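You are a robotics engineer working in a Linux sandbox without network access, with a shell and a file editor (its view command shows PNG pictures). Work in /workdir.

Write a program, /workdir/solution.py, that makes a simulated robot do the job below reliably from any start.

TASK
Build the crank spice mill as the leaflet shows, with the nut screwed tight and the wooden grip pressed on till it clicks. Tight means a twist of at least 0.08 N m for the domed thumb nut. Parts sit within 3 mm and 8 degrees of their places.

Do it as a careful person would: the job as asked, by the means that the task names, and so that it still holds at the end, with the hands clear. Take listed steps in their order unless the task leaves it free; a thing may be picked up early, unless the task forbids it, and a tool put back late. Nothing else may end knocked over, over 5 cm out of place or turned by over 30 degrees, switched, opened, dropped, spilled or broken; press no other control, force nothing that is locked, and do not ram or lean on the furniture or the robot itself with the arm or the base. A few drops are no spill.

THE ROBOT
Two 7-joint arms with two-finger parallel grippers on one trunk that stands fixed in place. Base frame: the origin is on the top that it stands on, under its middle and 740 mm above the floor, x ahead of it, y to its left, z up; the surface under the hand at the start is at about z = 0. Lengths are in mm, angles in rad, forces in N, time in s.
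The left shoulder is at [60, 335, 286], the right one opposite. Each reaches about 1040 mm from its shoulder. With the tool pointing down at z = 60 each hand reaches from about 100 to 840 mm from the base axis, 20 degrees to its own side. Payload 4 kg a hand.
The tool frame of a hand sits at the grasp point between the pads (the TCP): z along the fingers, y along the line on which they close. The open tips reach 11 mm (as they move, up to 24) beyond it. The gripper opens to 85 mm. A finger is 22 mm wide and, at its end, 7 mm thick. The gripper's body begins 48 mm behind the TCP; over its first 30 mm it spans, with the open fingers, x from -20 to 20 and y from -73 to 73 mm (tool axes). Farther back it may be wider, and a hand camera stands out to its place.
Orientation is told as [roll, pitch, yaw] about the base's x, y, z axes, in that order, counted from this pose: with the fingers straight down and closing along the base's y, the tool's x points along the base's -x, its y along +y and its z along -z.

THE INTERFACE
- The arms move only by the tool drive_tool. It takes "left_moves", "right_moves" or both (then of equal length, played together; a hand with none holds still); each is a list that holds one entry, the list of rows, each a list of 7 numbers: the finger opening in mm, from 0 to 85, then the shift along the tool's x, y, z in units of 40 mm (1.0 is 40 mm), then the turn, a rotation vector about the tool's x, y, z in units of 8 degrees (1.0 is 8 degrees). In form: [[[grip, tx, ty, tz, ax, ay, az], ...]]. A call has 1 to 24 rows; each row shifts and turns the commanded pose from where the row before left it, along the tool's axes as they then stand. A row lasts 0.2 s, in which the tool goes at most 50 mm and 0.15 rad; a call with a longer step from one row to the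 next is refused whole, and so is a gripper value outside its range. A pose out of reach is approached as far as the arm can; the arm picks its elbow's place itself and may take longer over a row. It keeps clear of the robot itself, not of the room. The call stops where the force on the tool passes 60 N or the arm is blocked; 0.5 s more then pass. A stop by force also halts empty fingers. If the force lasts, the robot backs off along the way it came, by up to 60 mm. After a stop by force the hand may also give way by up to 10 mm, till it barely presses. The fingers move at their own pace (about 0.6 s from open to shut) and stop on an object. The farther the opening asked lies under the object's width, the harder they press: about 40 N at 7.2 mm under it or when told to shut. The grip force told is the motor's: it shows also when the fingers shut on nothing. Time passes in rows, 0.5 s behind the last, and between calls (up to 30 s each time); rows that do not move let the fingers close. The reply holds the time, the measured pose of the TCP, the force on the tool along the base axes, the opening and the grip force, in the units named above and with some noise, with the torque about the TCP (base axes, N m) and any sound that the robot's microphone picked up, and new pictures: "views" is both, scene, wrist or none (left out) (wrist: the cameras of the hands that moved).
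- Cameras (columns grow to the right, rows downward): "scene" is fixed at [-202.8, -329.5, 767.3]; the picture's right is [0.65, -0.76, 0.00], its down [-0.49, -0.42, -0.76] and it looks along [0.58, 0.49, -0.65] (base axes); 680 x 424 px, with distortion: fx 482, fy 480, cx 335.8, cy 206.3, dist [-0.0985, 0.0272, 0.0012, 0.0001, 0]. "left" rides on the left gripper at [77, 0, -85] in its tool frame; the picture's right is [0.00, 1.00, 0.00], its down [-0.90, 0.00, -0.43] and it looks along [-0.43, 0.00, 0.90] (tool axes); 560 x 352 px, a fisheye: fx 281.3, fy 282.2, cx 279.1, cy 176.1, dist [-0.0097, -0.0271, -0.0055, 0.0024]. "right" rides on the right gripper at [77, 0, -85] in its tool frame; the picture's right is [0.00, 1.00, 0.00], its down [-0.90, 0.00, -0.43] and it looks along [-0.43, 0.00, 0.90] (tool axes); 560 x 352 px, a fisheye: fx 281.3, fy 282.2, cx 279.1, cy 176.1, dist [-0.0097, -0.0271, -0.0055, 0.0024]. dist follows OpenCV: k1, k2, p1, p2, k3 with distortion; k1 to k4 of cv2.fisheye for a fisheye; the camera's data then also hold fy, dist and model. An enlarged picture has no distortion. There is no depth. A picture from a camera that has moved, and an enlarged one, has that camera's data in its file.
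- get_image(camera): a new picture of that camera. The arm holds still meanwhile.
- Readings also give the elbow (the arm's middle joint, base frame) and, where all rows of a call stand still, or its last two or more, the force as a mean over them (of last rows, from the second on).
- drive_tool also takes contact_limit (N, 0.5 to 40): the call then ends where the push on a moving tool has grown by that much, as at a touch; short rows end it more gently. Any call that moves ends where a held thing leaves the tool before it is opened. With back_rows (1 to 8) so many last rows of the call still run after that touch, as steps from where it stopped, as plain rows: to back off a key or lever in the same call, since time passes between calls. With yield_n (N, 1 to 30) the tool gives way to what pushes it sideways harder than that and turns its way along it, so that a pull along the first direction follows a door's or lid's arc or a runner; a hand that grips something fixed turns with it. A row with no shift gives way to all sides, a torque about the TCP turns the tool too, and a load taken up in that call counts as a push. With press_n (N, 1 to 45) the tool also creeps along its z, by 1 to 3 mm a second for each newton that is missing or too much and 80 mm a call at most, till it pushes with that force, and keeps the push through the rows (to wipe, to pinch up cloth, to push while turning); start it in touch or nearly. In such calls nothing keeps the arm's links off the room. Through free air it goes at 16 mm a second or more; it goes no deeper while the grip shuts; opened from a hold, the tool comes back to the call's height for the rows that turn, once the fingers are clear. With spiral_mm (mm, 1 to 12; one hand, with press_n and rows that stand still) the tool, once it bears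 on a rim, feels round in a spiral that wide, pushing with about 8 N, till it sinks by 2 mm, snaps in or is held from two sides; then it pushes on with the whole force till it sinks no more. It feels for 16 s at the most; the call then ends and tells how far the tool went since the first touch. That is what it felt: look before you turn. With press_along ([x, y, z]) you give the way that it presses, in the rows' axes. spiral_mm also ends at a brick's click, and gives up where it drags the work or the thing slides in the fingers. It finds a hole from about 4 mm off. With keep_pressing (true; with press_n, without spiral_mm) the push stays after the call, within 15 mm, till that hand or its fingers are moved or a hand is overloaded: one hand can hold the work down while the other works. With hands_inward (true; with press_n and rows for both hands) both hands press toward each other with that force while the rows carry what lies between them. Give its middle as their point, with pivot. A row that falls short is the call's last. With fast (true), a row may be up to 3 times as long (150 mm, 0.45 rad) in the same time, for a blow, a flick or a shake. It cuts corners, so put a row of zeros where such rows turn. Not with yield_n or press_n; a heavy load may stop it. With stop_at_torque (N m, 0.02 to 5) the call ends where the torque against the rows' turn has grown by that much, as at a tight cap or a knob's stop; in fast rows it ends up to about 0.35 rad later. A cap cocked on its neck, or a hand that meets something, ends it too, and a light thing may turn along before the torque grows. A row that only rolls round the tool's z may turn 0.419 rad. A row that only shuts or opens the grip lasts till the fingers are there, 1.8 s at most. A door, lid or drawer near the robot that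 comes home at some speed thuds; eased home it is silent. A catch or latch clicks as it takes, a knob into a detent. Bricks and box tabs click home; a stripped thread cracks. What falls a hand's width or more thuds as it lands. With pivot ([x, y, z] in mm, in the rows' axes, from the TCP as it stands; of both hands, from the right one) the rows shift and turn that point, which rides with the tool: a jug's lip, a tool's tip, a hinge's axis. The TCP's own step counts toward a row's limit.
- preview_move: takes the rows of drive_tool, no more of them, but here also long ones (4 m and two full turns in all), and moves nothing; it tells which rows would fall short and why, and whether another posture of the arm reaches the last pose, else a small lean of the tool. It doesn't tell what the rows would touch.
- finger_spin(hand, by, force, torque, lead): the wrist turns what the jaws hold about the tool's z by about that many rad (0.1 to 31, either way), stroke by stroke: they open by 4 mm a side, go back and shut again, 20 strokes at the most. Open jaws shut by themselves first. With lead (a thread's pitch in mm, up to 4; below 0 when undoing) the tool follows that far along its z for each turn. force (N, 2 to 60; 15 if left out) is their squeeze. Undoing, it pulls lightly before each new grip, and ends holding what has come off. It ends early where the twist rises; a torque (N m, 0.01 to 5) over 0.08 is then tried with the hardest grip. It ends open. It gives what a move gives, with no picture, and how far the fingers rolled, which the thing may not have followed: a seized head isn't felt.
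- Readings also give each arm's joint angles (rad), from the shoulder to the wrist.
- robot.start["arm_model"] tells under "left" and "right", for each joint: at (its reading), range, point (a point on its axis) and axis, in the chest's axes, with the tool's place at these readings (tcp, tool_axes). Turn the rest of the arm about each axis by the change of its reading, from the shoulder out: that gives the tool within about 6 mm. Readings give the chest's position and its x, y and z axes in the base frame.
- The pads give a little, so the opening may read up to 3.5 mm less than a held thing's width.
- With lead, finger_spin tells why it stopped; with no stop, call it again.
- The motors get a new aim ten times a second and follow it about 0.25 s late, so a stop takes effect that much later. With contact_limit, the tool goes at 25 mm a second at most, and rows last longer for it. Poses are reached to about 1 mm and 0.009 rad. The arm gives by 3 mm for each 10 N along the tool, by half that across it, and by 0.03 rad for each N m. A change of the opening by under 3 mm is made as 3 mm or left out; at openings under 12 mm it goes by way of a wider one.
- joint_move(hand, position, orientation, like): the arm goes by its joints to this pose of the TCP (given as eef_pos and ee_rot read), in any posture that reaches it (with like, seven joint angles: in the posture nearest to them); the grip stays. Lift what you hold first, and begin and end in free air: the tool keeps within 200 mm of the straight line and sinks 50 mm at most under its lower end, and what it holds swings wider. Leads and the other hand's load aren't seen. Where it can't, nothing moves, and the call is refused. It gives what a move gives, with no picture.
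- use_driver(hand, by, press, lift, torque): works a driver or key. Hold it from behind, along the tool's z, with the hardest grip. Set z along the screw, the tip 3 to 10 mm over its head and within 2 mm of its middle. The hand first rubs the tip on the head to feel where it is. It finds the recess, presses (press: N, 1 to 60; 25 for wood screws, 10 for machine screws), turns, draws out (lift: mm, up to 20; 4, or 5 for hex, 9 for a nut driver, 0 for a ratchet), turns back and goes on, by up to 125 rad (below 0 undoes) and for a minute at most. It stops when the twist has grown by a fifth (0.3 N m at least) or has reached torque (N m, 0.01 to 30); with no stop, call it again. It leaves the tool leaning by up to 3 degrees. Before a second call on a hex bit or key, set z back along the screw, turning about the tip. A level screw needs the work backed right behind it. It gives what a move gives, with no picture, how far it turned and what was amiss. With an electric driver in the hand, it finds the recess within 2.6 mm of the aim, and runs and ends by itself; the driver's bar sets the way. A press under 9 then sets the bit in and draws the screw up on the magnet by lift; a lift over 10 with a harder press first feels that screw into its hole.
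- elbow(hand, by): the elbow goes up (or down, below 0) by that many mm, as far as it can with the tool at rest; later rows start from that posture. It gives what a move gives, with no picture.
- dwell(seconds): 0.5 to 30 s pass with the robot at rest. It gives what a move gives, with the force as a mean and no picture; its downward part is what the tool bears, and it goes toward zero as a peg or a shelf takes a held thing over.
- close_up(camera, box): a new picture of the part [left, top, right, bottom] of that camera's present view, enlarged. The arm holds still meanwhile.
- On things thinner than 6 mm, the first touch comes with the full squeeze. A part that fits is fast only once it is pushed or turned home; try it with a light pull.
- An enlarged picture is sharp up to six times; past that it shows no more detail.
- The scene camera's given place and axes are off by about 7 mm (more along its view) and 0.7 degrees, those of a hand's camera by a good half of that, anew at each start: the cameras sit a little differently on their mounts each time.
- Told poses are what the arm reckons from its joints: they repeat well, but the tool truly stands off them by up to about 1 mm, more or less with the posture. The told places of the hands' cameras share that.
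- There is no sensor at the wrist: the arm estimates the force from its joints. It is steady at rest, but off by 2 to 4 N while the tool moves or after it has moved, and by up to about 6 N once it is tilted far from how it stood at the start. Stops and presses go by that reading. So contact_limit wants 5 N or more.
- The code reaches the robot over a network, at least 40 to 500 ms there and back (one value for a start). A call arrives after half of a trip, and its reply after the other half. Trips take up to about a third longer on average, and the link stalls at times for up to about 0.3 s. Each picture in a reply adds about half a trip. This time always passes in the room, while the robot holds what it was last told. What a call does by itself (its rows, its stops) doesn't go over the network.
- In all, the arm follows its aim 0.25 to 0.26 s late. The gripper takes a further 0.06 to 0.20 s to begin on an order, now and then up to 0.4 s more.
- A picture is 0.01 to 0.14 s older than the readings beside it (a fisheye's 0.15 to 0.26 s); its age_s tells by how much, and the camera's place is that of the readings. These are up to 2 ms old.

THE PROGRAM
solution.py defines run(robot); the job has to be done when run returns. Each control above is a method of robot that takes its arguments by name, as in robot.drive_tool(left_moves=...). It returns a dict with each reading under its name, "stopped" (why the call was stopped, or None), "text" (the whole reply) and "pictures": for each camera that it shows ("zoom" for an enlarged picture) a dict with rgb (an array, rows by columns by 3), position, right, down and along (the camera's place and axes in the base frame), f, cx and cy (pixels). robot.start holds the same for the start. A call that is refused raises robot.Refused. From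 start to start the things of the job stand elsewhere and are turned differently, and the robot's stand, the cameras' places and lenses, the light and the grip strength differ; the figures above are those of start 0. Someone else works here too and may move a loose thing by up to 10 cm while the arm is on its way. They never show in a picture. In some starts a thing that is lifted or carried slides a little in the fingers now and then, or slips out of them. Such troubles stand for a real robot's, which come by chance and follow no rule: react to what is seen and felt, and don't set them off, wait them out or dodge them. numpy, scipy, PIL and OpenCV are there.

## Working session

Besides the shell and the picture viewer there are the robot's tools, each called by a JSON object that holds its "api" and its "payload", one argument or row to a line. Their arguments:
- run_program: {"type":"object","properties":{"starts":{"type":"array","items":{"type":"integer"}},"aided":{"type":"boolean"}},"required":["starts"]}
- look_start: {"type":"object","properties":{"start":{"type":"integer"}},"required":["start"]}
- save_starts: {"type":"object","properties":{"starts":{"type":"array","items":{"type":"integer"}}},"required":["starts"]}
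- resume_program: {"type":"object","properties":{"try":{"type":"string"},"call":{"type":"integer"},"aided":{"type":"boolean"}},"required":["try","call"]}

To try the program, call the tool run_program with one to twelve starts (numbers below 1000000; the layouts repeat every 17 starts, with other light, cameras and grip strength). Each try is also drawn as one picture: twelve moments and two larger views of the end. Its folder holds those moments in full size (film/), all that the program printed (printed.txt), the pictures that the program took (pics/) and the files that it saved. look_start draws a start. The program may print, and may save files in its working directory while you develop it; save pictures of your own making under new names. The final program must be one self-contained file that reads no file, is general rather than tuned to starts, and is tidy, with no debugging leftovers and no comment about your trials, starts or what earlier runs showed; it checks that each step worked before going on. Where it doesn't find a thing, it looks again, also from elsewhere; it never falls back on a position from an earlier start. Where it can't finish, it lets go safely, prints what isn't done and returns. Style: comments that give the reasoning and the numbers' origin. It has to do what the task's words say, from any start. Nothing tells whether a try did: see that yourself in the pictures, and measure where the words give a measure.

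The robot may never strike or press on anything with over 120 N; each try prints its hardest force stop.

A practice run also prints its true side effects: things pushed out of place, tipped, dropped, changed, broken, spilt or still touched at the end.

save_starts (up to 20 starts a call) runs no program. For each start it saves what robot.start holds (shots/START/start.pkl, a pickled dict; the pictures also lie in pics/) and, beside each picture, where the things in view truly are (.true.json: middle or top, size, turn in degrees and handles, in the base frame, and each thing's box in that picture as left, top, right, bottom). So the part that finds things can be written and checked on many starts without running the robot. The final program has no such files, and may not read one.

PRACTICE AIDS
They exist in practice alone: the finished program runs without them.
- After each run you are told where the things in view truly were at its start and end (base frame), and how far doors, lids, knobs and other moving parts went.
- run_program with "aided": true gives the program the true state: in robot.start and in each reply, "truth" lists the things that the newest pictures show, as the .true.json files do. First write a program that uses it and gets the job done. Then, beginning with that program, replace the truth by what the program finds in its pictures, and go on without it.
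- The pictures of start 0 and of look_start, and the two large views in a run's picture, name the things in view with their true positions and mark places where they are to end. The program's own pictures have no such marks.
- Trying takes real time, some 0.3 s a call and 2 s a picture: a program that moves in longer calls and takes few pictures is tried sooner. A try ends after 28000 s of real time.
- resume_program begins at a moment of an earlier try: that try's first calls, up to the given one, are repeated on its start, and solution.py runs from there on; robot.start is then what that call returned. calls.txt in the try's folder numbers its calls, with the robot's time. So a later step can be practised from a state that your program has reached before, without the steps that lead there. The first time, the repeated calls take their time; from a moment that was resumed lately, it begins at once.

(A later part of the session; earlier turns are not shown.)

View /workdir/runs/052_start148/film.png

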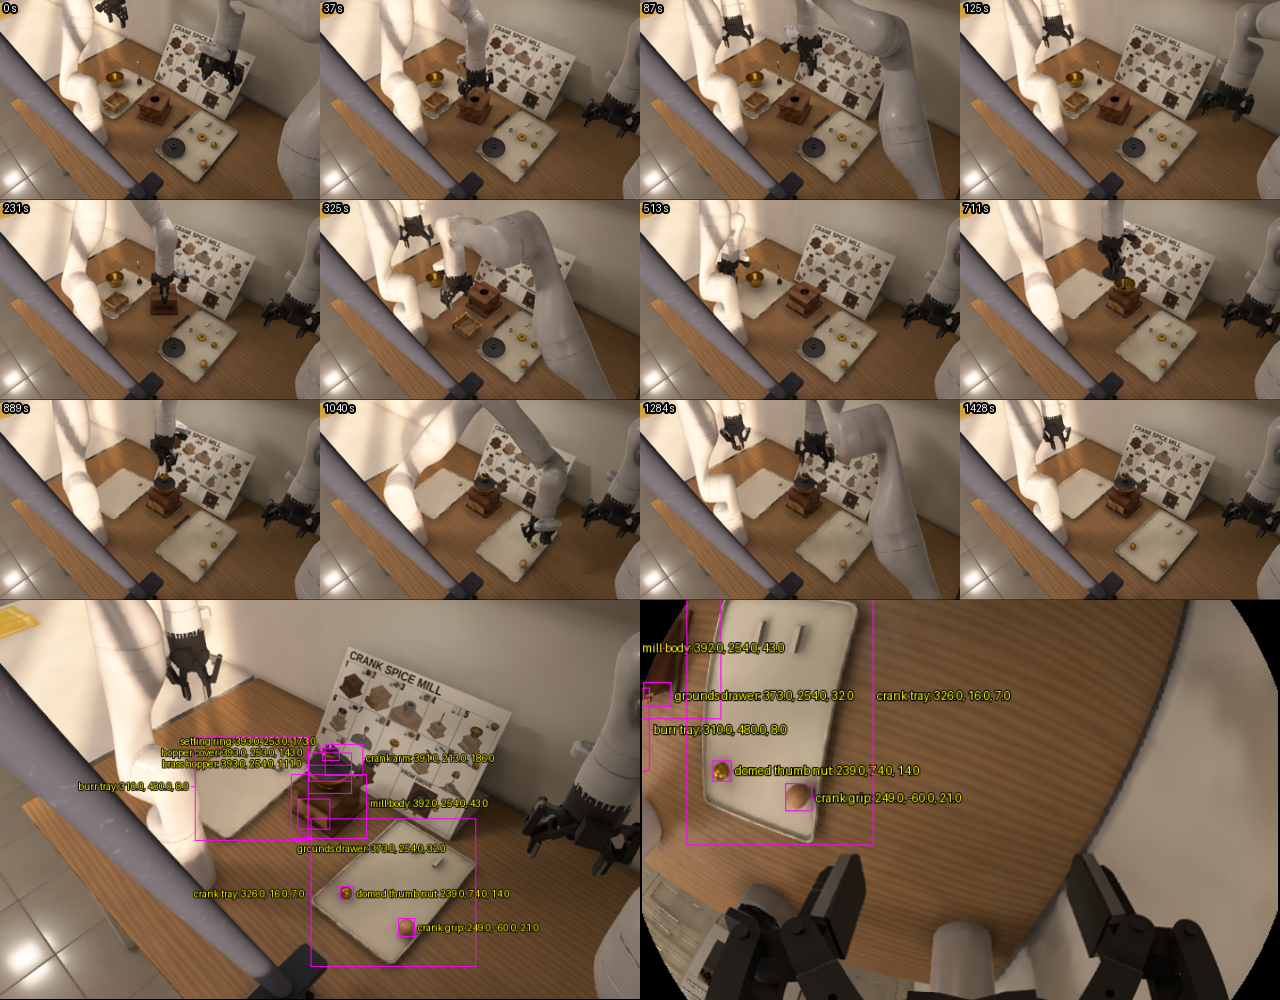

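```bash
cd /workdir; cat dev/ov.py; cat dev/p9d_builder.py
```

```text
"""python3 dev/ov.py run cols size view_no... -> /tmp/a.png ; green = best fit, red = start"""
exec(open('/workdir/dev/off.py').read())
run=sorted(glob.glob(f'/workdir/runs/{sys.argv[1]}*'))[-1]
D=pickle.load(open(run+'/D.pkl','rb')); F=pickle.load(open(run+'/F.pkl','rb')); ALL=SHAPES|dict(TIP=TIP,CRANK_END=CRANK_END)
ims=[]; nos=[]
for a in sys.argv[4:]:
    nos+=list(range(int(a.split('-')[0]),int(a.split('-')[1])+1)) if '-' in a else [int(a)]
for i in nos:
    d=D[i]; arms={s:FakeArm(s) for s in('left','right')}; v=thaw(d,arms); v.arm.mount=d['mount']
    im=np.uint8(255*(v.rgb[:,:,::-1]/255.)**.7).copy(); f=F.get(i); t=f"{i} {d['tag']}"
    if f and not os.environ.get('RAW'):
        overlay(v,ALL[f['name']],f['frame'],[(ALL[n],p) for n,p in f['others']],im=im); t+=f" {f['name']} {f['share']:.2f}"
    cv2.putText(im,t,(4,22),0,.7,(0,0,255),2); ims.append(im)
mont(ims,'/tmp/a.png',int(sys.argv[2]),int(sys.argv[3]))

# ======================================================================================
# Building the mill
# ======================================================================================

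# The height of each part's foot on the mill, from the parts' sizes. The nut and the grip
# rest that high before they are driven home.
SEATS = {"ring burr": 68.0, "spindle": 51.0, "hopper": 86.0, "cover": 130.0, "collar": 156.0,
         "setting ring": 168.0, "crank": 178.0, "nut": 192.3, "grip": 185.3}
TIP_HEIGHT = SEATS["spindle"] + SPINDLE_TOP
# The height from which each part is let down: 4 mm over the first thing that it meets.
ENTRIES = (dict.fromkeys(SEATS, TIP_HEIGHT + 4)
           | {"ring burr": 90.0, "spindle": 103.0, "grip": 206.0})
TIGHT_CRANK, TIGHT_NUT = 178.8, 187.0  # the heights of their feet once the nut is tight
# How far the fingers may lean on a part that is put in its place. Past 0.55 rad the camera
# looks nearly level, and tells too little of the distance; a toppled spindle leaves no choice.
MOST_LEAN = {"nut": 0.06, "drawer": 0.12, "spindle": np.pi}
DRAWER_HOME = pose(None, [0, -50, 12])  # in the body's frame
LYING_FLAT = 25.0  # how far out the drawer still lies flat; at 43 mm it tips
NOT_IN = 70.0  # a drawer that is farther out has caught on the mouth, and pushed the body away
RING_FOOT = 19.8  # the radius of the ring burr where it goes into the body
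PLINTH_REACH = 88.0  # from the body's axis to a corner of its plinth
FACING = -np.pi / 2  # the body's yaw with its mouth toward the robot
THREAD_PITCH = 0.8  # of M5
NUT_TORQUE = 0.15  # N m; about twice what counts as tight
STROKE = 2.0  # rad; well within the wrist's range
NUT_MISSED = 18.0  # jaws that are narrower than this have shut beside the nut
TRIES = 6  # for each step


def drawer_way(side):
    """The drawer's poses on its way in, in the body's frame. Its play, 1 mm to either side and
    2.5 mm in height, is no more than the error of measurement. So it comes down askew with its
    far end dipped till that lies on the plinth, puts one corner in well clear of the mouth's
    side, leans on that side (the light body gives way), straightens, and goes in as far as
    the fingers beside it allow."""
    corner = ((36, -58, 25, 0.15), (36, -56, 15, 0.15), (36, -56, 12, 0.15), (36, -43, 12, 0.15),
              (40.5, -43, 12, 0.15), (41, -43, 12, 0), (40.5, -7, 12, 0))
    return [pose(about_z(side * askew) @ turn([-0.02, 0, 0]), [side * x, y, z])
            @ pose(None, [-side * 39, -86, 0]) for x, y, z, askew in corner]


class Builder(Handler):
    """The leaflet's steps."""

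    def __init__(self, robot):
        super().__init__(robot)
        self.shaken = False  # whether the mill may have moved since it was measured

    @property
    def body(self):
        return self.places["body"]

    # ---------------------------------------------------------------- the body

    def stand_body(self):
        """Stand the body with its mouth toward the robot, where the drawer has room."""
        self.locate("body")
        sides = sorted((self.body @ pose(about_z(yaw)) for yaw in circle(4)),
                       key=lambda frame: -frame[0, 1])
        # The side that faces the leaflet can't be seen; it is the one if no other is.
        self.places["body"] = next((side for side in sides[:3] if self.shows_mouth(side)), sides[3])
        self.site, in_the_way = self.choose_site()
        for name in in_the_way:
            self.set_down(self.pick(name, for_use=False))
        if self.site is not self.body:
            self.slide_body()
            self.locate("body")
            if not self.shows_mouth(self.body):
                raise Trouble("the body's mouth doesn't face the robot")
            distance, angle = gap(self.body, self.site)
            if distance > 8 or angle > 0.1:
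                raise Trouble("the body didn't get to its site")

    def choose_site(self):
        """Where to build, and the loose things that lie in the way there. Both hands work
        best about 400 mm ahead of the robot."""
        clouds = {name: carry(frame, SHAPES[name].cloud) for name, frame in self.places.items()
                  if name != "body"} | {"mast": MAST}
        loose = self.loose()

        def weigh(site, turning):
            rooms = {name: self.clearance([RUN_UP], site, cloud) for name, cloud in clouds.items()}
            for name, cloud in clouds.items() if turning else ():
                low = cloud[cloud[:, 2] < 90, :2] - site[:2, 3]
                rooms[name] = min(rooms[name], np.linalg.norm(low, axis=1).min() - PLINTH_REACH)
            in_the_way = [name for name in loose if rooms[name] < 3]
            room = min(room for name, room in rooms.items() if name not in in_the_way)
            return tightness(room - 3) + len(in_the_way), site, in_the_way

        x, y = self.body[:2, 3]
        if 365 < x < 450 and abs(wrap(heading(self.body[:3, 0]) - FACING)) < 0.35:
            cost, site, in_the_way = weigh(self.body, False)
            if cost < 1:
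                return site, in_the_way
        best = np.inf, None, None
        options = itertools.product(range(330, 451, 10), y + np.arange(-80, 81, 8), (0, -0.2, 0.2))
        for cost, place, askew in sorted(
                (np.hypot(ahead - x, aside - y) / 250 + abs(ahead - 400) / 80 + abs(askew),
                 (ahead, aside, 0), askew) for ahead, aside, askew in options):
            if cost < best[0]:
                extra, site, in_the_way = weigh(pose(about_z(FACING + askew), place), True)
                best = min(best, (cost + extra, site, in_the_way), key=cost_of)
        if best[1] is None:
            raise Trouble("there is no room to build")
        return best[1:]

    def slide_body(self):
        """Take the body by its top, slide it to its site and turn it there."""
        start, middle, best = self.body, self.site[:3, 3], (np.inf, None)
        short = wrap(heading(self.site[:3, 0]) - heading(start[:3, 0]))
        spins = short, short - np.sign(short) * 2 * np.pi
        for arm, spin in itertools.product(self.rig.arms, spins):
            obstacles = self.obstacles(arm, ["body"])
            way = [start] + [pose(about_z(angle) @ start[:3, :3], middle)
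                             for angle in np.linspace(0, spin, int(abs(spin) / 0.15) + 2)]
            for grasp in grasps("body"):
                tools = [frame @ grasp.tool for frame in way]
                cost = max(map(arm.strain, tools)) + 0.15 * abs(spin)
                if cost < best[0]:
                    cost += tightness(min(self.clearance(gripper(54), tool, obstacles)
                                          for tool in tools) - 5)
                    best = min(best, (cost, (arm, grasp, way)), key=cost_of)
        if best[1] is None:
            raise Trouble("no hand can turn the body")
        arm, grasp, way = best[1]
        self.grasp("body", arm, grasp, 54)
        try:
            arm.go(*(frame @ inverse(arm.load.hold) for frame in way[1:]),
                   step=8, turn_step=0.08, rest=2)
        finally:
            self.release(arm)

    # ---------------------------------------------------------------- the hands' roles

    @property
    def driver(self):
        """The arm that drives the nut: the right one, on whose side the small parts lie, as far
        as it works at ease over the mill. That is up to 565 mm from its shoulder."""
        near = np.hypot(*(self.site[:3, 3] - self.rig.right.shoulder)[:2]) < 565
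        return self.rig.right if near else self.rig.left

    @property
    def helper(self):
        return self.rig.other(self.driver)

    def sideways(self, bearing, radius, height, roll=0.0):
        """A level hand that points at the mill's axis; unrolled, its camera is on top."""
        return pose(downward(bearing + np.pi, -np.pi / 2) @ about_z(roll),
                    self.body[:3, 3] + radius * level(bearing) + height * UP)

    def crank_bearing(self):
        """Where the crank has to point for the helping hand to get at it."""
        helper = self.helper
        side = np.sign(helper.shoulder[1]) * np.pi / 2

        def cost(bearing):
            fork = max(helper.strain(self.sideways(bearing, radius, 177))
                       for radius in (88, FORK_CLEAR))
            pliers = min(helper.strain(self.sideways(bearing, 89, 196, roll))
                         for roll in (-np.pi / 2, np.pi / 2))
            return max(fork, pliers) + 0.3 * abs(bearing - side)
        return min(side + np.arange(-0.3, 0.31, 0.1), key=cost)

    def seating(self, arm, name, hold, width):
        if np.pi - tilt(hold) > MOST_LEAN.get(name, 0.55):
            return np.inf, None
        if name == "drawer":
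            if carry(inverse(hold), 0 * UP)[1] > 20:  # the fingers would stop it too far out
                return np.inf, None
            ways = [[self.body @ stop for stop in drawer_way(side)] for side in (-1, 1)]
        else:
            if name == "nut" and arm is not self.driver:
                return np.inf, None
            if name == "crank" and abs(hold[1, 1]) < np.cos(0.09):  # held by its pin, or askew
                return np.inf, None
            place = carry(self.places["crank"], PIN) if name == "grip" else self.body[:3, 3]
            ways = [[pose(about_z(yaw), [*place[:2], height])
                     for height in (ENTRIES[name] + 6, SEATS[name])] for yaw in circle(24)]
            if name == "crank":  # the square may stand at any turn; it is turned on afterwards
                stops = (-0.8, ENTRIES[name]), (0.8, ENTRIES[name]), (0, SEATS[name])
                ways = [[pose(about_z(self.crank_bearing() + aside), place + height * UP)
                         for aside, height in stops]]
        obstacles, best = self.obstacles(arm, [name]), (np.inf, None)
        blocks = gripper(min(WIDE_OPEN, width + 11))
        options = []
        for way in ways:
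            tools = [frame @ inverse(hold) for frame in way]
            roll = abs(arm.posture(tools[0])[0][6])
            options.append((max(map(arm.strain, tools)), roll, tools, way))
        for strain, roll, tools, way in sorted(options, key=lambda option: option[:2]):
            cost = strain + 0.05 * roll
            if strain < STRAIN_LIMIT and cost < best[0]:
                cost += tightness(min(self.clearance(blocks, tool, obstacles) for tool in tools))
                best = min(best, (cost, way), key=cost_of)
        return best

    # ---------------------------------------------------------------- the drawer

    def slide_drawer_in(self):
        if "drawer" not in self.built:
            self.enter_drawer()
        out = self.sight_drawer()
        if out > NOT_IN:
            self.withdraw_drawer()
            raise Trouble("the drawer didn't go into the mouth")
        if out > 1.0:
            self.push_drawer(out)
            out = self.sight_drawer()
            if out > 1.5:
                raise Trouble(f"the drawer still stands out by {out:.1f} mm")

    def enter_drawer(self):
        self.sight_mill()
        arm = self.fetch("drawer")
        load = arm.load
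        way = self.seating(arm, "drawer", load.hold, load.width)[1]
        self.travel(arm, way[0] @ inverse(load.hold))
        # The body is too light for a catch to be felt, so look again at the last moment.
        for _ in range(2):
            load.check()
            before = way[1] @ inverse(load.hold)
            arm.go(before, step=5, rest=1)
        arm.settle(before)
        stops = [arm.aim @ inverse(before) @ stop @ inverse(load.hold) for stop in way[2:]]
        if arm.drive(*np.repeat(stops, 3, axis=0), step=3, turn_step=0.03, contact_limit=TOUCH + 3):
            self.still_held(arm)
            self.shaken = True
            arm.go(shifted(arm.aim, (before - arm.aim)[:3, 3]), step=5)
            raise Trouble("the drawer catches on the body's mouth")
        self.lower(arm, 1.0)
        self.release(arm)
        self.built.append("drawer")

    def withdraw_drawer(self):
        plan = self.plan("drawer", for_use=False)
        if plan is None:
            raise Trouble("no hand can get at the drawer")
        self.grasp("drawer", *plan)
        self.built.remove("drawer")
        arm = plan[0]
        arm.go(shifted(arm.aim, self.body[:3, :3] @ [0, -30, 2]), step=5)

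    def sight_drawer(self):
        """Measure how far the drawer stands out of the body. Half in, it may have tipped over
        the plinth's edge as far as its play allows."""
        self.locate("body")
        self.site, self.shaken = self.body, False
        front = carry(self.body, [0, -88, 32])
        view = self.look(None, front, 75, 200, heading(self.body[:3, 1]), 0.4)
        starts = [self.body @ pose(turn([droop, 0, 0]), [0, -62, 12]) @ pose(None, [0, 12 - out, 0])
                  for out in range(0, 91, 6) for droop in (0, 0.12)[:1 + (out > 30)]]
        found = max((fit(SHAPES["drawer"], start, [view], SLIDE + SWIVEL, 3.0,
                         [(SHAPES["body"], self.body)], self.body[:3, :3], (2, 20, 0, 0, 0, 0.03))
                     for start in starts), key=share_of)
        if found.share < SIGHTED:
            self.built.remove("drawer")
            raise Trouble("the drawer doesn't show in the body")
        self.places["drawer"] = found.frame
        return -carry(inverse(self.body @ DRAWER_HOME), found.frame[:3, 3])[1]

    def at_knob(self, yaw, middle, farther):
        """The tool's pose with the pads so much farther out than the middle of the drawer's
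        knob, which is told in the frame of the drawer at home."""
        place = middle + [0, -farther, tip_reach(0) - 9]
        return self.body @ DRAWER_HOME @ pose(downward(yaw), place)

    def push_drawer(self, out):
        """Push on the knob's end with the side of the shut fingers: a drawer that is held
        binds, and takes the body along. The body is too light to be felt, so the push goes by
        measure, 1.5 mm past home."""
        def pusher(yaw, out):
            return self.at_knob(yaw, KNOB_MIDDLE, 5 + PAD + out)
< truncated lines 288-368 >
...":
                yaw = heading(seat[:3, 0])
                seat = pose(about_z(yaw + wrap(heading(tip[:3, 0]) - yaw, np.pi / 2)))
        return pose(seat[:3, :3], [*place[:2], ENTRIES[name]])

    def sink(self, arm, height, step, slack, pushes=3):
        """Lower the held part to a height, give or take the slack. A part that has met a
        chamfer slides in at a further push; if it stays caught, lift it off again."""
        load = arm.load
        for _ in range(pushes):
            self.lower(arm, load.frame[2, 3] - height + slack - 1.5, step)
            if load.frame[2, 3] < height + slack:
                return
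        short = load.frame[2, 3] - SEATS[load.name]
        arm.go(shifted(arm.aim, (ENTRIES[load.name] + 6 - load.frame[2, 3]) * UP), step=8)
        raise Trouble(f"the {load.name} catches {short:.1f} mm over its seat")

    def put_on(self, name):
        """Bring a part to its seat. Returns the arm, which still holds it."""
        self.sight_mill()
        arm = self.fetch(name)
        load = arm.load
        seat = self.seating(arm, name, load.hold, load.width)[1][-1]
        # First wait beyond the place, so that the camera sees that past the part.
        over = pose(seat[:3, :3], [*seat[:2, 3], ENTRIES[name] + 6]) @ inverse(load.hold)
        beyond = {"crank": 16, "hopper": 0, "spindle": 25}.get(name, load.shape.high[0] + 6)
        aside = [-beyond, 0, 0]
        if name == "crank" and load.hold[0, 0] > 0:  # its arm lies between its eye and the camera
            aside = [load.hold[0, 3] - 25, 20, 0]
        self.travel(arm, shifted(over, about_z(heading(over[:3, 0])) @ aside))
        planned = load.hold
        load.check()
        if gap(planned, load.hold)[1] > 0.15:  # the hand would lean farther than it has room to
            raise Trouble(f"the {name} has swung in the fingers")
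        entry = self.sight_entry(arm, seat)
        tool = entry @ inverse(load.hold)
        arm.go(shifted(tool, 6 * UP), tool, step=15, rest=1)
        arm.settle(tool)
        if name == "ring burr":
            self.dip_in(arm, entry)
        # The stops on the way, with the step down to each: the hand is set right again
        # wherever a close fit begins.
        axis = pose(entry[:3, :3], self.body[:3, 3])
        stops = {"spindle": [(entry, 64, 3)], "hopper": [(entry, 101, 5)],
                 "cover": [(entry, 178, 1.5), (axis, 139, 3)], "collar": [(entry, 176, 1.5)],
                 "setting ring": [(entry, 176, 1.5)], "crank": [(entry, 190, 1.5)]}.get(name, [])
        for under, height, step in stops:
            self.sink(arm, height, step, 1.5)
            arm.settle(upright(under, height) @ inverse(load.hold))
        if name == "grip":  # on the pin's tip it would bend the crank down by 9 mm at each push
            self.sink(arm, SEATS[name] - 1, 1.2, 2.0, pushes=1)
        else:  # nothing that a part could catch on lies less than 5 mm over its seat
            self.sink(arm, SEATS[name], 0.8 if name == "crank" else 1.2, 3.5)
        if name == "crank":
            self.turn_on_axis(arm, wrap(heading(seat[:3, 0]) - heading(entry[:3, 0])), 1.0)
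        return arm

    def dip_in(self, arm, entry):
        """The ring burr has 0.6 mm of play, while the camera may misjudge its distance by 2 mm.
        So it dips one edge into the hole, well clear of the side, leans on that side (the light
        body gives way), and straightens there. The hand tips toward upright for that."""
        side = level(heading(arm.aim[:3, 0]))
        side *= 1 if arm.aim[:3, 2] @ side > 0.05 else -1
        edge = RING_FOOT * side
        way = [pose(turn(lean * np.cross(UP, side)),
                    [*entry[:2, 3], height] + edge + farther * side)
               @ pose(entry[:3, :3], -edge) @ inverse(arm.load.hold)
               for farther, height, lean in ((-3, 89, 0.2), (-3, 83, 0.2), (2.5, 83, 0.2),
                                             (2.5, 83, 0))]
        arm.go(way[0], rest=1)
        arm.settle(way[0], within=0.4)
        over = arm.aim
        stops = [over @ inverse(way[0]) @ stop for stop in way[1:]]
        if arm.drive(*np.repeat(stops, 2, axis=0), step=2, turn_step=0.04, contact_limit=2 * TOUCH):
            self.still_held(arm)
            arm.go(shifted(arm.aim, 12 * UP), step=8)
            raise Trouble("the ring burr catches on the hole's rim")
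        self.note("body", shifted(self.body, 2 * side))

    def turn_on_axis(self, arm, spin, lift=0.0):
        """Turn a held part that sits on the spindle, with that in the middle of its play."""
        held = arm.load.frame
        start = upright(pose(held[:3, :3], self.body[:3, 3]), held[2, 3] + lift)
        way = [start @ pose(about_z(angle)) @ inverse(arm.load.hold)
               for angle in np.linspace(0, spin, int(abs(spin) / 0.1) + 2)]
        arm.go(*way, rest=2)
        arm.settle(way[-1], within=0.5)

    def stack(self, name):
        """Put a part on the mill and let go of it."""
        arm = self.put_on(name)
        self.release(arm)
        self.places[name] = pose(about_z(heading(self.places[name][:3, 0])),
                                 self.body[:3, 3] + SEATS[name] * UP)
        self.built.append(name)

    # ---------------------------------------------------------------- nut and grip

    def sight_crank(self, tight):
        """Measure where the crank points and how it hangs. Returns its bearing."""
        self.sight_mill()
        arm = self.helper if self.driver.load else self.driver
        crank = self.places["crank"]
        # It turns freely, so a wider look follows if it isn't where it was.
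        for radius, swings in ((65, (0, -0.1, 0.1)), (100, np.arange(-0.8, 0.81, 0.1))):
            middle = carry(crank, [105 - radius, 0, 8])
            views = [self.look(arm, middle, radius, 100 + radius, arm.easy_yaw(middle) + roll, 0.45)
                     for roll in (-0.7, 0.7)]
            starts = [upright(crank, crank[2, 3]) @ pose(about_z(swing) @ turn([0, droop, 0]))
                      for swing in swings for droop in (0.02, 0.15)]
            screens = self.screens(arm, "crank")
            found = max((fit(SHAPES["crank"], start, views, range(6), 3.0, screens,
                             sway=(3, 3, 3, 0.1, 0.1, 0.2)) for start in starts), key=share_of)
            if found.share >= SIGHTED:
                break
        else:
            raise Trouble("the crank doesn't show on the spindle")
        frame = found.frame
        if tight:  # the pictures tell its distance to 1 mm only; the nut fixes its height better
            sight = np.mean([view.camera[:3, 3] for view in views], axis=0) - middle
            frame = shifted(frame, sight / sight[2] * (TIGHT_CRANK - frame[2, 3]))
        if "grip" in self.built:
            self.places["grip"] = frame @ inverse(crank) @ self.places["grip"]
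        self.places["crank"] = frame
        return heading(frame[:3, 0])

    def screw_nut_on(self):
        """One hand turns the nut, while the other's open fingers keep the crank from turning."""
        driver, helper = self.driver, self.helper
        bearing = self.sight_crank(tight=False)
        if "nut" in self.built and not self.inspect("nut", self.places["nut"], driver):
            self.note_fall("nut")
        if "nut" in self.built:
            self.take_nut(driver, 0.0)
        else:
            self.put_on("nut")
            self.built.append("nut")
        self.places["nut"], driver.load, driver.needed = driver.load.frame, None, True
        fork, away = (self.sideways(bearing, radius, 177) for radius in (88, FORK_CLEAR))
        try:
            self.travel(helper, away, 40)
            helper.go(fork, step=10, rest=1)
            helper.settle(fork, within=0.5)
            helper.jaws(17)
            tight = self.tighten(driver)
        finally:
            if driver.width > NUT_MISSED:  # beside the nut, they would push the mill over
                driver.jaws(PINCHES["nut"][0] + 11)
        driver.go(shifted(driver.aim, 35 * UP), step=10)
        driver.needed = False
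        helper.jaws(40)
        helper.go(away, step=10)
        if not tight:
            raise Trouble("the nut didn't get tight")
        self.places["nut"][2, 3] = TIGHT_NUT
        self.shaken = True  # the strokes walk the light mill by 2 or 3 mm

    def tighten(self, arm):
        """Spin the nut down. True once it has stood the torque twice running. Left to itself,
        finger_spin may make strokes that swing the elbow out and drag the light mill about; so
        each call is one short stroke, and the open hand is set back on the axis after it."""
        start, rolled, stops = self.places["nut"][2, 3], 0.0, 0
        over = arm.pose[2, 3] - start
        while stops < 2 and rolled < 70:  # 5.3 mm of thread take about 42 rad
            reply = self.rig.call("finger_spin", hand=arm.side, by=STROKE, force=15,
                                  torque=NUT_TORQUE, lead=THREAD_PITCH)
            rolled += max(1.0, reply["fingers rolled"])
            stops = stops + 1 if "torque" in (reply["stopped"] or "") else 0
            height = max(TIGHT_NUT, start - THREAD_PITCH * rolled / (2 * np.pi))
            self.places["nut"] = pose(None, self.body[:3, 3] + height * UP)
            arm.aim, arm.opening = arm.pose, arm.width
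            if arm.width < NUT_MISSED:
                return False
            back = [pose(tool[:3, :3], self.body[:3, 3] + (height + over) * UP)
                    for tool in arm.roll_to(STROKE / 2)]
            arm.go(*back, rest=1)
            arm.settle(back[-1], within=0.6, tries=3)
        return stops == 2

    def take_nut(self, arm, spin):
        """Grip the nut on the spindle from above, with room in the wrist for a turn."""
        width, height = PINCHES["nut"]
        self.places["nut"] = pose(None, self.places["nut"][:3, 3])
        yaw = arm.easy_yaw(self.body[:3, 3]) - spin / 2
        self.grasp("nut", arm, pinch(height * UP, yaw, 0.0, width), width + 15)

    def press_grip_on(self):
        """Set the grip on the pin. Pressing on it would bend the crank and tip the mill, so
        the helping hand then squeezes grip and crank together, like pliers."""
        self.sight_crank(tight=True)
        if "grip" not in self.built:
            self.rig.snapped = False
            self.release(self.put_on("grip"))
            self.built.append("grip")
        helper = self.helper
        bearing = heading(self.places["grip"][:3, 3] - self.body[:3, 3])
        # The grip's top is 33 mm over its foot, and the crank's underside 7 mm under that.
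        middle = self.places["grip"][2, 3] + (33 - 7) / 2
        roll = min((-np.pi / 2, np.pi / 2),
                   key=lambda roll: helper.strain(self.sideways(bearing, 89, middle, roll)))
        upright, away, pliers = (self.sideways(bearing, radius, middle, angle) for radius, angle
                                 in ((FORK_CLEAR, 0), (FORK_CLEAR, roll), (89, roll)))
        self.travel(helper, upright, 66)
        helper.go(away, rest=1)
        helper.settle(away, within=0.6)
        met = helper.drive(helper.aim @ inverse(away) @ pliers, step=5,
                           contact_limit=TOUCH + 2, rest=1)
        squeezed = helper.width
        if not met:
            helper.settle(pliers, within=0.6)
            helper.jaws(0)
            helper.drive(helper.aim, rest=5)
            squeezed = helper.width
            helper.jaws(66)
        helper.go(away, step=10)
        helper.go(upright)
        if squeezed < 32:  # crank and grip are 39 mm high together, crank and pin 24
            self.note_fall("grip")
            raise Trouble("the grip is not on its pin")
        if not self.rig.snapped:
            raise Trouble("the grip didn't click")

    def point_crank(self):
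        """Turn the crank by the nut, the way that tightens it, to where the leaflet shows it,
        and set the spindle in the middle of its play."""
        arm, bearing = self.driver, self.sight_crank(tight=True)
        spin = wrap(heading(self.body[:3, 0]) - bearing + np.pi - 0.3) - np.pi + 0.3
        self.take_nut(arm, spin)
        held = arm.load.frame
        self.turn_on_axis(arm, spin)
        for name in ("crank", "grip"):
            self.places[name] = arm.load.frame @ inverse(held) @ self.places[name]
        self.release(arm)
        off = wrap(self.sight_crank(tight=True) - heading(self.body[:3, 0]))
        if abs(off) > 0.06:
            raise Trouble(f"the crank points {np.degrees(off):.0f} degrees aside")

    # ---------------------------------------------------------------- the whole job

    def attempt(self, step):
        """Try a step till it works. True if it did."""
        self.tried.clear()
        for count in range(TRIES):
            try:
                if count:
                    self.recover()
                for arm in self.rig.arms:  # a hold that has failed twice is given up
                    if count == 2 and arm.load and arm.load.name != "spindle":
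                        self.set_down(arm)
                step()
                return True
            except Trouble as trouble:
                print(f"trouble: {trouble}")
                # A hand that still holds its part measures the mill itself at the next try.
                self.shaken |= count > 0 or all(not arm.load or arm.load.lost()
                                                for arm in self.rig.arms)
        return False

    def build(self):
        """Returns the steps that aren't done."""
        steps = {"look over the bench": self.survey, "stand the body ready": self.stand_body,
                 "slide the drawer in": self.slide_drawer_in}
        for name in list(SEATS)[:-2]:
            steps[f"put the {name} on"] = functools.partial(self.stack, name)
        steps |= {"screw the nut tight": self.screw_nut_on, "press the grip on": self.press_grip_on,
                  "point the crank": self.point_crank}
        undone = list(steps)
        while undone and self.attempt(steps[undone[0]]):
            print(f"done: {undone.pop(0)}")
        return undone

    def let_go(self, arm):
        """Set down what a hand holds: on a free place, or else on whatever lies under it."""
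        if arm.load and not self.attempt(lambda: arm.load and self.set_down(arm)) and arm.load:
            self.lower(arm, arm.load.frame[2, 3])
            self.release(arm)

    def finish(self, complete):
        """Leave the hands empty and clear of the work."""
        if not complete:
            self.attempt(self.recover)
            for arm in self.rig.arms:
                self.attempt(functools.partial(self.let_go, arm))
        for arm in self.parks:
            self.attempt(functools.partial(self.park, arm))


def run(robot):
    builder = Builder(robot)
    undone = builder.build()
    builder.finish(complete=not undone)
    print("not done: " + "; ".join(undone) if undone else "the mill is built")
```

```bash
cd /workdir; cat dev/p7_parts.py; cat dev/p4_fit.py
```

```text
# ======================================================================================
# The things on the bench. All sizes were measured in enlarged pictures. A thing's frame
# stands in the middle of its foot, with z up.
# ======================================================================================

def square(half, low, high):
    return Box((-half, half), (-half, half), (low, high))


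def rod(radius, low, high, chamfer=0.0):
    top = [(radius, high - chamfer), (radius - chamfer, high)] if chamfer else [(radius, high)]
    return Lathe([(0, low), (radius, low), *top, (0, high)])


def washer(radius, height):
    """A part that slides on the 8 mm shaft: a 9 mm hole and chamfers of 1 mm."""
    return Lathe([(4.5, 1), (5.5, 0), (radius - 1, 0), (radius, 1), (radius, height - 1),
                  (radius - 1, height), (5.5, height), (4.5, height - 1)])


def tray(width, rim, rests=()):
    """Of a tray only the rim and the rests show edges; its walls slope into its floor."""
    bars = [Box((-width / 2, width / 2), (side * 150, side * 147), (rim - 1.5, rim))
            for side in (-1, 1)]
    bars += [Box((side * width / 2, side * (width / 2 - 3)), (-150, 150), (rim - 1.5, rim))
             for side in (-1, 1)]
    blocks = [Box((x - 3.5, x + 3.5), (85, 116), (TRAY_FLOOR, 12.5)) for x in rests]
    return Shape(bars + blocks, spacing=8.0, grain=0.8)


TRAY_FLOOR = 4.0
TRAYS = ("burr tray", "crank tray")
FURNITURE = (*TRAYS, "leaflet")
SPINDLE_TOP = 146.6
PIN = np.array([78.0, 0.0, 24.0])  # the tip of the crank's pin
CRANK_PIN = Placed(Lathe([(0, 5.7), (3, 5.7), (3, 22), (1.9, 24), (0, 24)]), [PIN[0], 0, 0])
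SPINDLE_END = [square(2.95, 125.5, 135.8), rod(2.5, 135.8, SPINDLE_TOP, 1)]
KNOB = Lathe([(0, 7.6), (3.7, 7.6), (3.7, 16), (6, 16), (7.8, 18), (7.8, 24), (6, 26), (0, 26)])
KNOB_WIDTH, KNOB_MIDDLE = 15.6, np.array([0.0, -21.0, 20.0])  # in the drawer's frame
SHAPES = {
    # The drawer's mouth is on the body's -y side.
    "body": Shape([square(62, 0, 12), square(50, 12, 76), square(54, 76, 86)],
                  [rod(20.4, 76, 86), Box((-40, 40), (-50, 40), (12, 47.4)), square(40, 47.4, 76)],
                  spacing=3.0),
    # The drawer's frame stands at the back face of its front plate; it slides in along y.
    "drawer": Shape([Box((-39, 39), (0, 86), (0, 31.4)), Box((-43.8, 43.8), (-7.6, 0), (0, 38.8)),
                     Placed(KNOB, [0, 0, 20], turn([np.pi / 2, 0, 0]))],
                    [Box((-35.2, 35.2), (0, 82), (4, 31.4))], spacing=3.0, grain=0.3),
    "ring burr": Shape([Lathe([(15, 0), (19.8, 0), (19.8, 18), (26, 18), (26, 29.2), (25.2, 30),
                               (15.8, 30), (15, 29.2)])]),
    "spindle": Shape([rod(3, 0, 10), Lathe([(0, 10), (13.3, 10), (13.3, 18), (5.5, 39), (0, 39)]),
                      rod(4, 39, 125.5, 1), *SPINDLE_END]),
    "hopper": Shape([Lathe([(27, 0), (29.8, 0), (29.8, 11.5), (46, 39.5), (46, 49.2), (45.2, 50),
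                            (43.7, 50), (43.7, 40), (27, 12)])], spacing=3.0),
    "cover": Shape([Lathe([(4.5, 0), (42, 0), (42, 6), (46, 6), (46, 8), (12, 14.2), (12, 25.2),
                           (11.2, 26), (5.3, 26), (4.5, 25.2)])], spacing=3.0),
    "collar": Shape([washer(9, 12)], spacing=1.0),
    "setting ring": Shape([washer(17.6, 10)], spacing=1.5, grain=0.25),
    # The crank's frame stands under its eye, with x toward the pin.
    "crank": Shape([square(8.9, 0, 8), Box((8.9, 85.8), (-5.8, 5.8), (0.3, 5.7)), CRANK_PIN],
                   [square(3.4, 0, 8)], spacing=1.5, grain=0.2),
    "nut": Shape([Lathe([(0, 0), (11.6, 0), (11.6, 11.5), (11.1, 12.5), (9, 17.3), (5, 20),
                         (0, 20)])], spacing=1.0, grain=0.25),
    "grip": Shape([Lathe([(0, 0), (8.8, 0), (13, 8.4), (14, 19.4), (13.1, 26.4), (8, 32),
                          (0, 33)])], spacing=1.5, grain=0.25),
    "burr tray": tray(230, 16),
    "crank tray": tray(200, 13, rests=(-19.5, 34.5)),
    # The leaflet's frame stands under the middle of its lower edge; it leans back along y.
    "leaflet": Shape([Placed(Box((-210, 210), (0, 3), (0, 297)), [0, 0, 0], turn([-0.47, 0, 0]))],
                     spacing=10.0, grain=1.5),
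}
# Two details that are measured by themselves, from close up.
TIP = Shape([rod(4, 100, 125.5, 1), *SPINDLE_END], spacing=0.6)
CRANK_END = Shape([Box((50, 85.8), (-5.8, 5.8), (0.3, 5.7)), CRANK_PIN], spacing=0.7)

# After what turn about its z a thing looks the same again. Those left out are round.
PERIODS = {"body": np.pi / 2, "drawer": 2 * np.pi, "crank": 2 * np.pi, "burr tray": np.pi,
           "crank tray": np.pi, "leaflet": np.pi}

# By what angle a turned part leans when it has toppled over, from the slope of its outline.
TOPPLED = {"ring burr": 1.5, "spindle": 1.655, "hopper": 1.18, "collar": 1.57,
           "setting ring": 1.57, "nut": 1.57, "grip": 1.48}

# Green less blue, in tones, as the least and the most. Steel measures 0.03 to 0.26, pale
# wood 0.29 to 0.45 and brass 0.40 to 0.83; the rest is room for the light's colour.
STEEL, WOOD, BRASS = (-0.15, 0.29), (0.22, 0.56), (0.33, 1.2)
HUES = {"drawer": WOOD, "grip": WOOD, "hopper": BRASS, "setting ring": BRASS, "nut": BRASS,
        "ring burr": STEEL, "cover": STEEL, "collar": STEEL, "crank": STEEL}
# Green itself, in tones, for the dark crank: it measures 4.0 to 4.8, and a tray 4.9 to 5.6.
LIGHTEST = {"crank": 5.0}
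# ======================================================================================
# Fitting a shape to the edges in pictures
# ======================================================================================

SLIDE, TILT, SWIVEL = (0, 1), (3, 4), (5,)  # freedoms by their index: three shifts, three turns
VIEW_SLACK = 0.35  # mm by which single views may disagree, as the told poses are a little off
COMPASS = np.arange(12) * np.pi / 12
MOUNT_SWAY = (5, 5, 5, 0.01, 0.01, 0.01)  # a hand camera's told place is off by 4 mm, 0.4 degrees


def tones(view):
    """The picture on a scale on which edges are about as strong in shade as in light."""
    if not hasattr(view, "tones"):
        view.tones = np.log(view.rgb.astype(np.float32) + 25)
    return view.tones


def visible_edges(shape, frame, view, others=()):
    """Points and directions (base frame) of the shape's edges that the view shows."""
    eye = view.camera[:3, 3]
    edges = shape.edges(carry(inverse(frame), eye))
    points, directions = carry(frame, edges[:, :3]), edges[:, 3:] @ frame[:3, :3].T
    keep = view.shows(view.project(points), 4)
    keep &= np.linalg.norm(np.cross(directions, unit(points - eye)), axis=1) > 0.2
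    if view.arm:
        local = carry(inverse(view.tool), points)
        for block in gripper(view.opening)[3:]:
            keep &= ~block.crossed(local, view.arm.mount[:3, 3])
    for other, place in others:
        into = inverse(place)
        keep &= ~other.hides(carry(into, points), carry(into, eye))
    return points[keep], directions[keep]


class Edges:
    """The steps in brightness or colour that a view shows across a set of model edges."""

    def __init__(self, view, points, directions, span):
        self.view, self.points = view, points
        pixels = view.project(points)
        along = unit(view.project(points + 0.2 * directions) - pixels)
        across = along[:, ::-1] * [1, -1]
        # How many pixels an edge moves across itself for a mm along each base axis.
        self.rate = np.stack([np.sum((view.project(points + axis) - pixels) * across, axis=1)
                              for axis in np.eye(3) * 0.1], axis=1) / 0.1
        self.scale = np.linalg.norm(self.rate, axis=1) + 1e-6
        self.rate /= self.scale[:, None]
        self.across = across
        reach = int(np.clip(span * np.median(self.scale), 4, 70)) + 3
        steps = np.arange(-reach, reach + 1)
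        lines = pixels[:, None] + steps[None, :, None] * across[:, None]
        profile = sum(sample(tones(view), lines + side * along[:, None]) for side in (-2, 0, 2)) / 3
        slope = cv2.sepFilter2D(profile, -1, np.array([-1, -2, 0, 2, 1]) / 8, np.ones(1))
        strength = np.sqrt(np.mean(slope ** 2, axis=2)) * view.shows(lines)
        before, middle, after = strength[:, 1:-3], strength[:, 2:-2], strength[:, 3:-1]
        peak = (middle > before) & (middle >= after)
        fine = 0.5 * (before - after) / np.minimum(before - 2 * middle + after, -1e-9)
        self.offsets = (steps[2:-2] + np.where(peak, fine, 0)) / self.scale[:, None]
        # Grain and wood figure stay near 0.005 a pixel; real edges reach 0.03 and more.
        self.weights = peak * middle ** 2 / (middle ** 2 + 0.016 ** 2)

    def rates(self, pivot, axes):
        """How far each edge moves across itself for a shift along, and a turn about, the axes."""
        return np.hstack([self.rate @ axes, np.cross(self.points - pivot, self.rate) @ axes])

    def match(self, moved, width):
        """For edges moved across by so many mm: the gap to the likeliest step, and its weight."""
        width = np.maximum(width, 0.7 / self.scale)[:, None]
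        gaps = self.offsets - moved[:, None]
        likely = self.weights * np.exp(-0.5 * (gaps / width) ** 2)
        best = np.arange(len(gaps)), likely.argmax(axis=1)
        return gaps[best], likely[best]

    def share(self, weights):
        """The share of the edges that is borne out, in the direction where that is least:
        the long lines of a rim or of the wood's figure don't pass for a whole thing."""
        facing = (self.across @ [np.cos(COMPASS), np.sin(COMPASS)]) ** 2 + 0.02
        return np.min(weights @ facing / (facing.sum(axis=0) + 2))  # a few points prove little


class Fit:
    """A shape's fitted pose, with the share of its edges that each view bears out."""

    def __init__(self, frame, shares, counts):
        self.frame, self.shares = frame, np.array(shares)
        self.count = int(np.sum(counts))
        self.share = float(np.average(shares, weights=np.add(counts, 1e-6))) if shares else 0.0


def share_of(found):
    return found.share


def fit(shape, frame, views, free, doubt=2.0, others=(), axes=None, sway=None, calibrate=()):
    """Move a shape from a pose that is some `doubt` mm off until its edges meet those in the
    views. `free` lists the freedoms, along and about `axes` (the base's if left out); `sway`
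    tells how far each may be expected to go (mm or rad). The camera mounts of the arms in
    `calibrate` are fitted as well."""
    axes = np.eye(3) if axes is None else axes
    free = list(free)
    sway = np.array([20, 20, 20, 0.5, 0.5, 1.0] if sway is None else sway, float)[free]
    # The unknowns: the freedoms, six for each mount, and a small shift of each view.
    mounts = {arm: len(free) + 6 * k + np.arange(6) for k, arm in enumerate(calibrate)}
    kept = len(free) + 6 * len(mounts)
    stiffness = np.concatenate([sway, np.tile(MOUNT_SWAY, len(mounts)),
                                np.full(3 * len(views), VIEW_SLACK)]) ** -2.0
    total = np.zeros(len(stiffness))
    widths = [max(doubt * 0.55 ** k, shape.grain) for k in range(9)
              if doubt * 0.55 ** (k - 1) > shape.grain] + [shape.grain]
    shares, counts = [], []
    for width in widths:
        pivot = carry(frame, shape.middle)
        sets = []
        for k, view in enumerate(views):
            points, directions = visible_edges(shape, frame, view, others)
            if len(points) < 6:
                continue
            edges = Edges(view, points, directions, 3.5 * width + 1)
            effect = np.zeros((len(points), len(stiffness)))
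            effect[:, :len(free)] = edges.rates(pivot, axes)[:, free]
            if view.arm in mounts:
                effect[:, mounts[view.arm]] = -edges.rates(view.camera[:3, 3], view.camera[:3, :3])
            effect[:, kept + 3 * k:kept + 3 * k + 3] = edges.rate * (len(views) > 1)
            sets.append((edges, effect))
        taken = total * (np.arange(len(total)) < kept)  # what frame and mounts already hold
        for _ in range(6):
            normal, pull = np.diag(stiffness), -stiffness * total
            shares, counts = [], []
            for edges, effect in sets:
                gaps, weights = edges.match(effect @ (total - taken), width)
                shares.append(edges.share(weights))
                counts.append(len(weights))
                # Neighbouring points share their errors: about four count as one.
                weights = weights / (4 * np.maximum(width, 0.7 / edges.scale) ** 2)
                normal = normal + effect.T @ (effect * weights[:, None])
                pull = pull + effect.T @ (gaps * weights)
            total = total + np.linalg.solve(normal, pull)
        change, step = total - taken, np.zeros(6)
        step[free] = change[:len(free)]
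        frame = pose(turn(axes @ step[3:]), pivot + axes @ step[:3]) @ shifted(frame, -pivot)
        for arm, columns in mounts.items():
            arm.mount = arm.mount @ pose(turn(change[columns[3:]]), change[columns[:3]])
    return Fit(frame, shares, counts)
```

```bash
cd /workdir; sed -n 286,372p dev/p9d_builder.py; cat dev/off.py; OMP_NUM_THREADS=1 python3 dev/ov.py 052_start148 3 520 111 119 123 134 112 113
```

```text
        else:
            self.travel(arm, pusher(yaw, out + 10), 0)
        if not arm.drive(pusher(yaw, -1.5), step=3, contact_limit=TOUCH + 4, rest=2):
            arm.settle(pusher(yaw, -1.5), within=0.4)
        arm.go(pusher(yaw, 14), step=8)

    def level_drawer(self, arm, yaw):
        """A drawer that hangs over the plinth's edge jams when it is pushed. Lift it by its
        knob, and bring it in till it lies flat. The pads reach 5 mm farther out than the knob's
        middle, for the palm to clear the body's top."""
        start = carry(inverse(self.body @ DRAWER_HOME) @ self.places["drawer"], KNOB_MIDDLE)
        over, there, lifted, end = (self.at_knob(yaw, middle, 5) for middle in (
            start + 40 * UP, start, KNOB_MIDDLE + [0, start[1] - KNOB_MIDDLE[1] + 1, 1.5],
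            KNOB_MIDDLE + [0, -LYING_FLAT, 1]))
        self.travel(arm, over, 32)
        if arm.drive(there, step=4, contact_limit=TOUCH + 2, rest=1):
            raise Trouble("the fingers met something on their way down to the drawer's knob")
        arm.settle(there, within=0.5)
        arm.jaws(KNOB_WIDTH - 8)
        try:
            if not -3.5 < arm.width - KNOB_WIDTH < 2.5:
                raise Trouble(f"the jaws shut to {arm.width:.1f} mm on the drawer's knob")
            arm.drive(lifted, lifted, end, step=3, contact_limit=TOUCH + 6, rest=2)
        finally:
            arm.jaws(32)

    # ---------------------------------------------------------------- the stack

    def screens(self, arm, *without):
        """What may hide some of the mill from a hand's camera, as (shape, frame)."""
        parts = [(SHAPES[name], self.places[name]) for name in self.built if name not in without]
        return parts + [(arm.load.shape, arm.load.frame)] if arm.load else parts

    def note_fall(self, name):
        self.built.remove(name)
        self.bench.upset.add(name)

    def sight_mill(self):
        if self.shaken:
            self.locate("body")
            self.shaken = False

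    def sight_body(self, arm):
        """Measure the body with the camera that has just measured the held part."""
        view = arm.zoom(carry(self.body, square(54, 40, 86).corners))
        found = fit(SHAPES["body"], self.body, [view], SLIDE + SWIVEL, 2.0, self.screens(arm),
                    sway=(2, 2, 2, 0.03, 0.03, 0.03))
        if found.share < SIGHTED:
            raise Trouble("the body doesn't show where it stood")
        self.note("body", found.frame)

    def sight_entry(self, arm, seat):
        """Measure what the held part has to go onto. Returns the part's pose over that."""
        name = arm.load.name
        if name in ("ring burr", "spindle", "hopper"):
            self.sight_body(arm)
            place = self.body[:3, 3]
        elif name == "grip":
            crank = self.places["crank"]
            view = arm.zoom(ball(carry(crank, PIN - 10 * UP), 25))
            found = fit(CRANK_END, crank, [view], SLIDE, 2.5, self.screens(arm, "crank"))
            if found.share < SIGHTED:
                raise Trouble("the crank's pin doesn't show where it should")
            place = carry(found.frame, PIN)
        else:
            view = arm.zoom(ball(carry(self.places["spindle"], 134 * UP), 22))
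            tip = fit_tip(self.places["spindle"], view, self.screens(arm, "spindle")).frame
            self.places["spindle"], place = tip, tip[:3, 3]
            if name == "crank":
                yaw = heading(seat[:3, 0])
                seat = pose(about_z(yaw + wrap(heading(tip[:3, 0]) - yaw, np.pi / 2)))
        return pose(seat[:3, :3], [*place[:2], ENTRIES[name]])

    def sink(self, arm, height, step, slack, pushes=3):
        """Lower the held part to a height, give or take the slack. A part that has met a
        chamfer slides in at a further push; if it stays caught, lift it off again."""
        load = arm.load
        for _ in range(pushes):
            self.lower(arm, load.frame[2, 3] - height + slack - 1.5, step)
            if load.frame[2, 3] < height + slack:
                return
        short = load.frame[2, 3] - SEATS[load.name]
        arm.go(shifted(arm.aim, (ENTRIES[load.name] + 6 - load.frame[2, 3]) * UP), step=8)
        raise Trouble(f"the {load.name} catches {short:.1f} mm over its seat")

    def put_on(self, name):
        """Bring a part to its seat. Returns the arm, which still holds it."""
"""offline helpers"""
import sys,pickle,os,time,glob,json,types
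sys.path.insert(0,'/workdir/dev')
from mont import mont
for _f in sorted(glob.glob('/workdir/dev/p[0-9]*_*.py')): exec(compile(open(_f).read(),_f,'exec'))
np.set_printoptions(suppress=True,precision=2,linewidth=200)
class FakeArm:
    def __init__(s,side): s.side=side; s.mount=NOMINAL_MOUNT.copy()
def thaw(d,arms):
    rgb=cv2.imdecode(np.frombuffer(d['png'],np.uint8),1); t=d['told']
    pic=dict(rgb=rgb,f=d['focal'][0],fy=d['focal'][1],cx=d['centre'][0],cy=d['centre'][1],model=d['lens'],dist=d['dist'],right=t[:3,0],down=t[:3,1],along=t[:3,2],position=t[:3,3])
    a=arms.get(d['side'])
    if a: a.pose=d['tool']; a.width=d['opening']
    v=View(pic,a); v.tag=d['tag']; v.side=d['side']; v.used_mount=d['mount']; return v
def load(path):
    arms={s:FakeArm(s) for s in('left','right')}
    return [thaw(d,arms) for d in pickle.load(open(path,'rb'))],arms
def overlay(v,shape,frame,others=(),gamma=.7,im=None,col=(0,255,0)):
    if im is None: im=np.uint8(255*(v.rgb[:,:,::-1]/255.)**gamma).copy()
    p,d=visible_edges(shape,frame,v,others)
    for q in v.project(p): cv2.circle(im,tuple(np.int32(q*16)),14,col,-1,cv2.LINE_AA,4)
    return im
def section(v,frame,rr,zz,s=12,gamma=.7,step=5):
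    """picture warped onto the plane through the frame's z axis that faces the camera (or a given heading)"""
    e=carry(inverse(frame),v.camera[:3,3]); side=level(heading(e)+np.pi/2)
    return plane(v,frame,np.zeros(3),side,UP,(-rr,rr),zz,s,gamma,step)
def plane(v,frame,o,a,b,ar,br,s=12,gamma=.7,step=5):
    A,B=np.meshgrid(np.arange(ar[0],ar[1],1/s),np.arange(br[1],br[0],-1/s))
    im=sample(v.rgb,v.project(carry(frame,np.array(o)+A[...,None]*np.array(a)+B[...,None]*np.array(b))))[:,:,::-1]
    im=np.uint8(255*(im/255.)**gamma).copy()
    for x in range(int(np.ceil(ar[0]/step)*step),int(ar[1]),step):
        c=int(round((x-ar[0])*s)); im[::3,c]=(0,255,0) if x%(2*step) else (255,255,0)
        if x%(2*step)==0: cv2.putText(im,str(x),(c+2,12),0,.42,(0,0,255),1)
    for y in range(int(np.ceil(br[0]/step)*step),int(br[1]),step):
        r=min(im.shape[0]-1,int(round((br[1]-y)*s))); im[r,::3]=(0,255,0) if y%(2*step) else (255,255,0)
        if y%(2*step)==0: cv2.putText(im,str(y),(2,r-2),0,.42,(0,0,255),1)
    return im
def hcat(ims):
    h=max(i.shape[0] for i in ims); return np.hstack([np.pad(i,((0,h-i.shape[0]),(0,4),(0,0))) for i in ims])
def vcat(ims):
    w=max(i.shape[1] for i in ims); return np.vstack([np.pad(i,((0,4),(0,w-i.shape[1]),(0,0))) for i in ims])
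def desc(F): return f"{F[:3,3]} {np.degrees(Rotation.from_matrix(F[:3,:3]).as_euler('xyz'))}"
def load2(run):
    V,arms=load(sorted(glob.glob(f'/workdir/runs/{run}*'))[-1]+'/D.pkl')
    for v in V:
        if v.arm: v.arm.mount=v.used_mount
    return V,arms
NAMES={'body':'mill body','drawer':'grounds drawer','ring burr':'ring burr','spindle':'burr spindle','hopper':'brass hopper','cover':'hopper cover','collar':'spacer collar','setting ring':'setting ring','crank':'crank arm','nut':'domed thumb nut','grip':'crank grip','burr tray':'burr tray','crank tray':'crank tray','leaflet':'leaflet'}
def true_frame(name,t):
    R=about_z(np.radians(t['yaw'])); sh=SHAPES[name]
    return pose(R,np.array(t['centre'])-R@sh.middle)
def survey_data(s):
    d=glob.glob(f'/workdir/runs/0[12]*_start{s}')[0]; V,arms=load(d+'/D.pkl'); T=pickle.load(open(d+'/T.pkl','rb'))
    from layouts import truths
    T={**{k:v for k,v in truths(s%17).items()},**T}
    return V,arms,{n:T[k] for n,k in NAMES.items()}
def calibrated(s):
    V,arms,T=survey_data(s); M=pickle.load(open('/workdir/dev/M.pkl','rb'))[s]
    for k,a in arms.items(): a.mount=M[k]
    return V,arms,T
```

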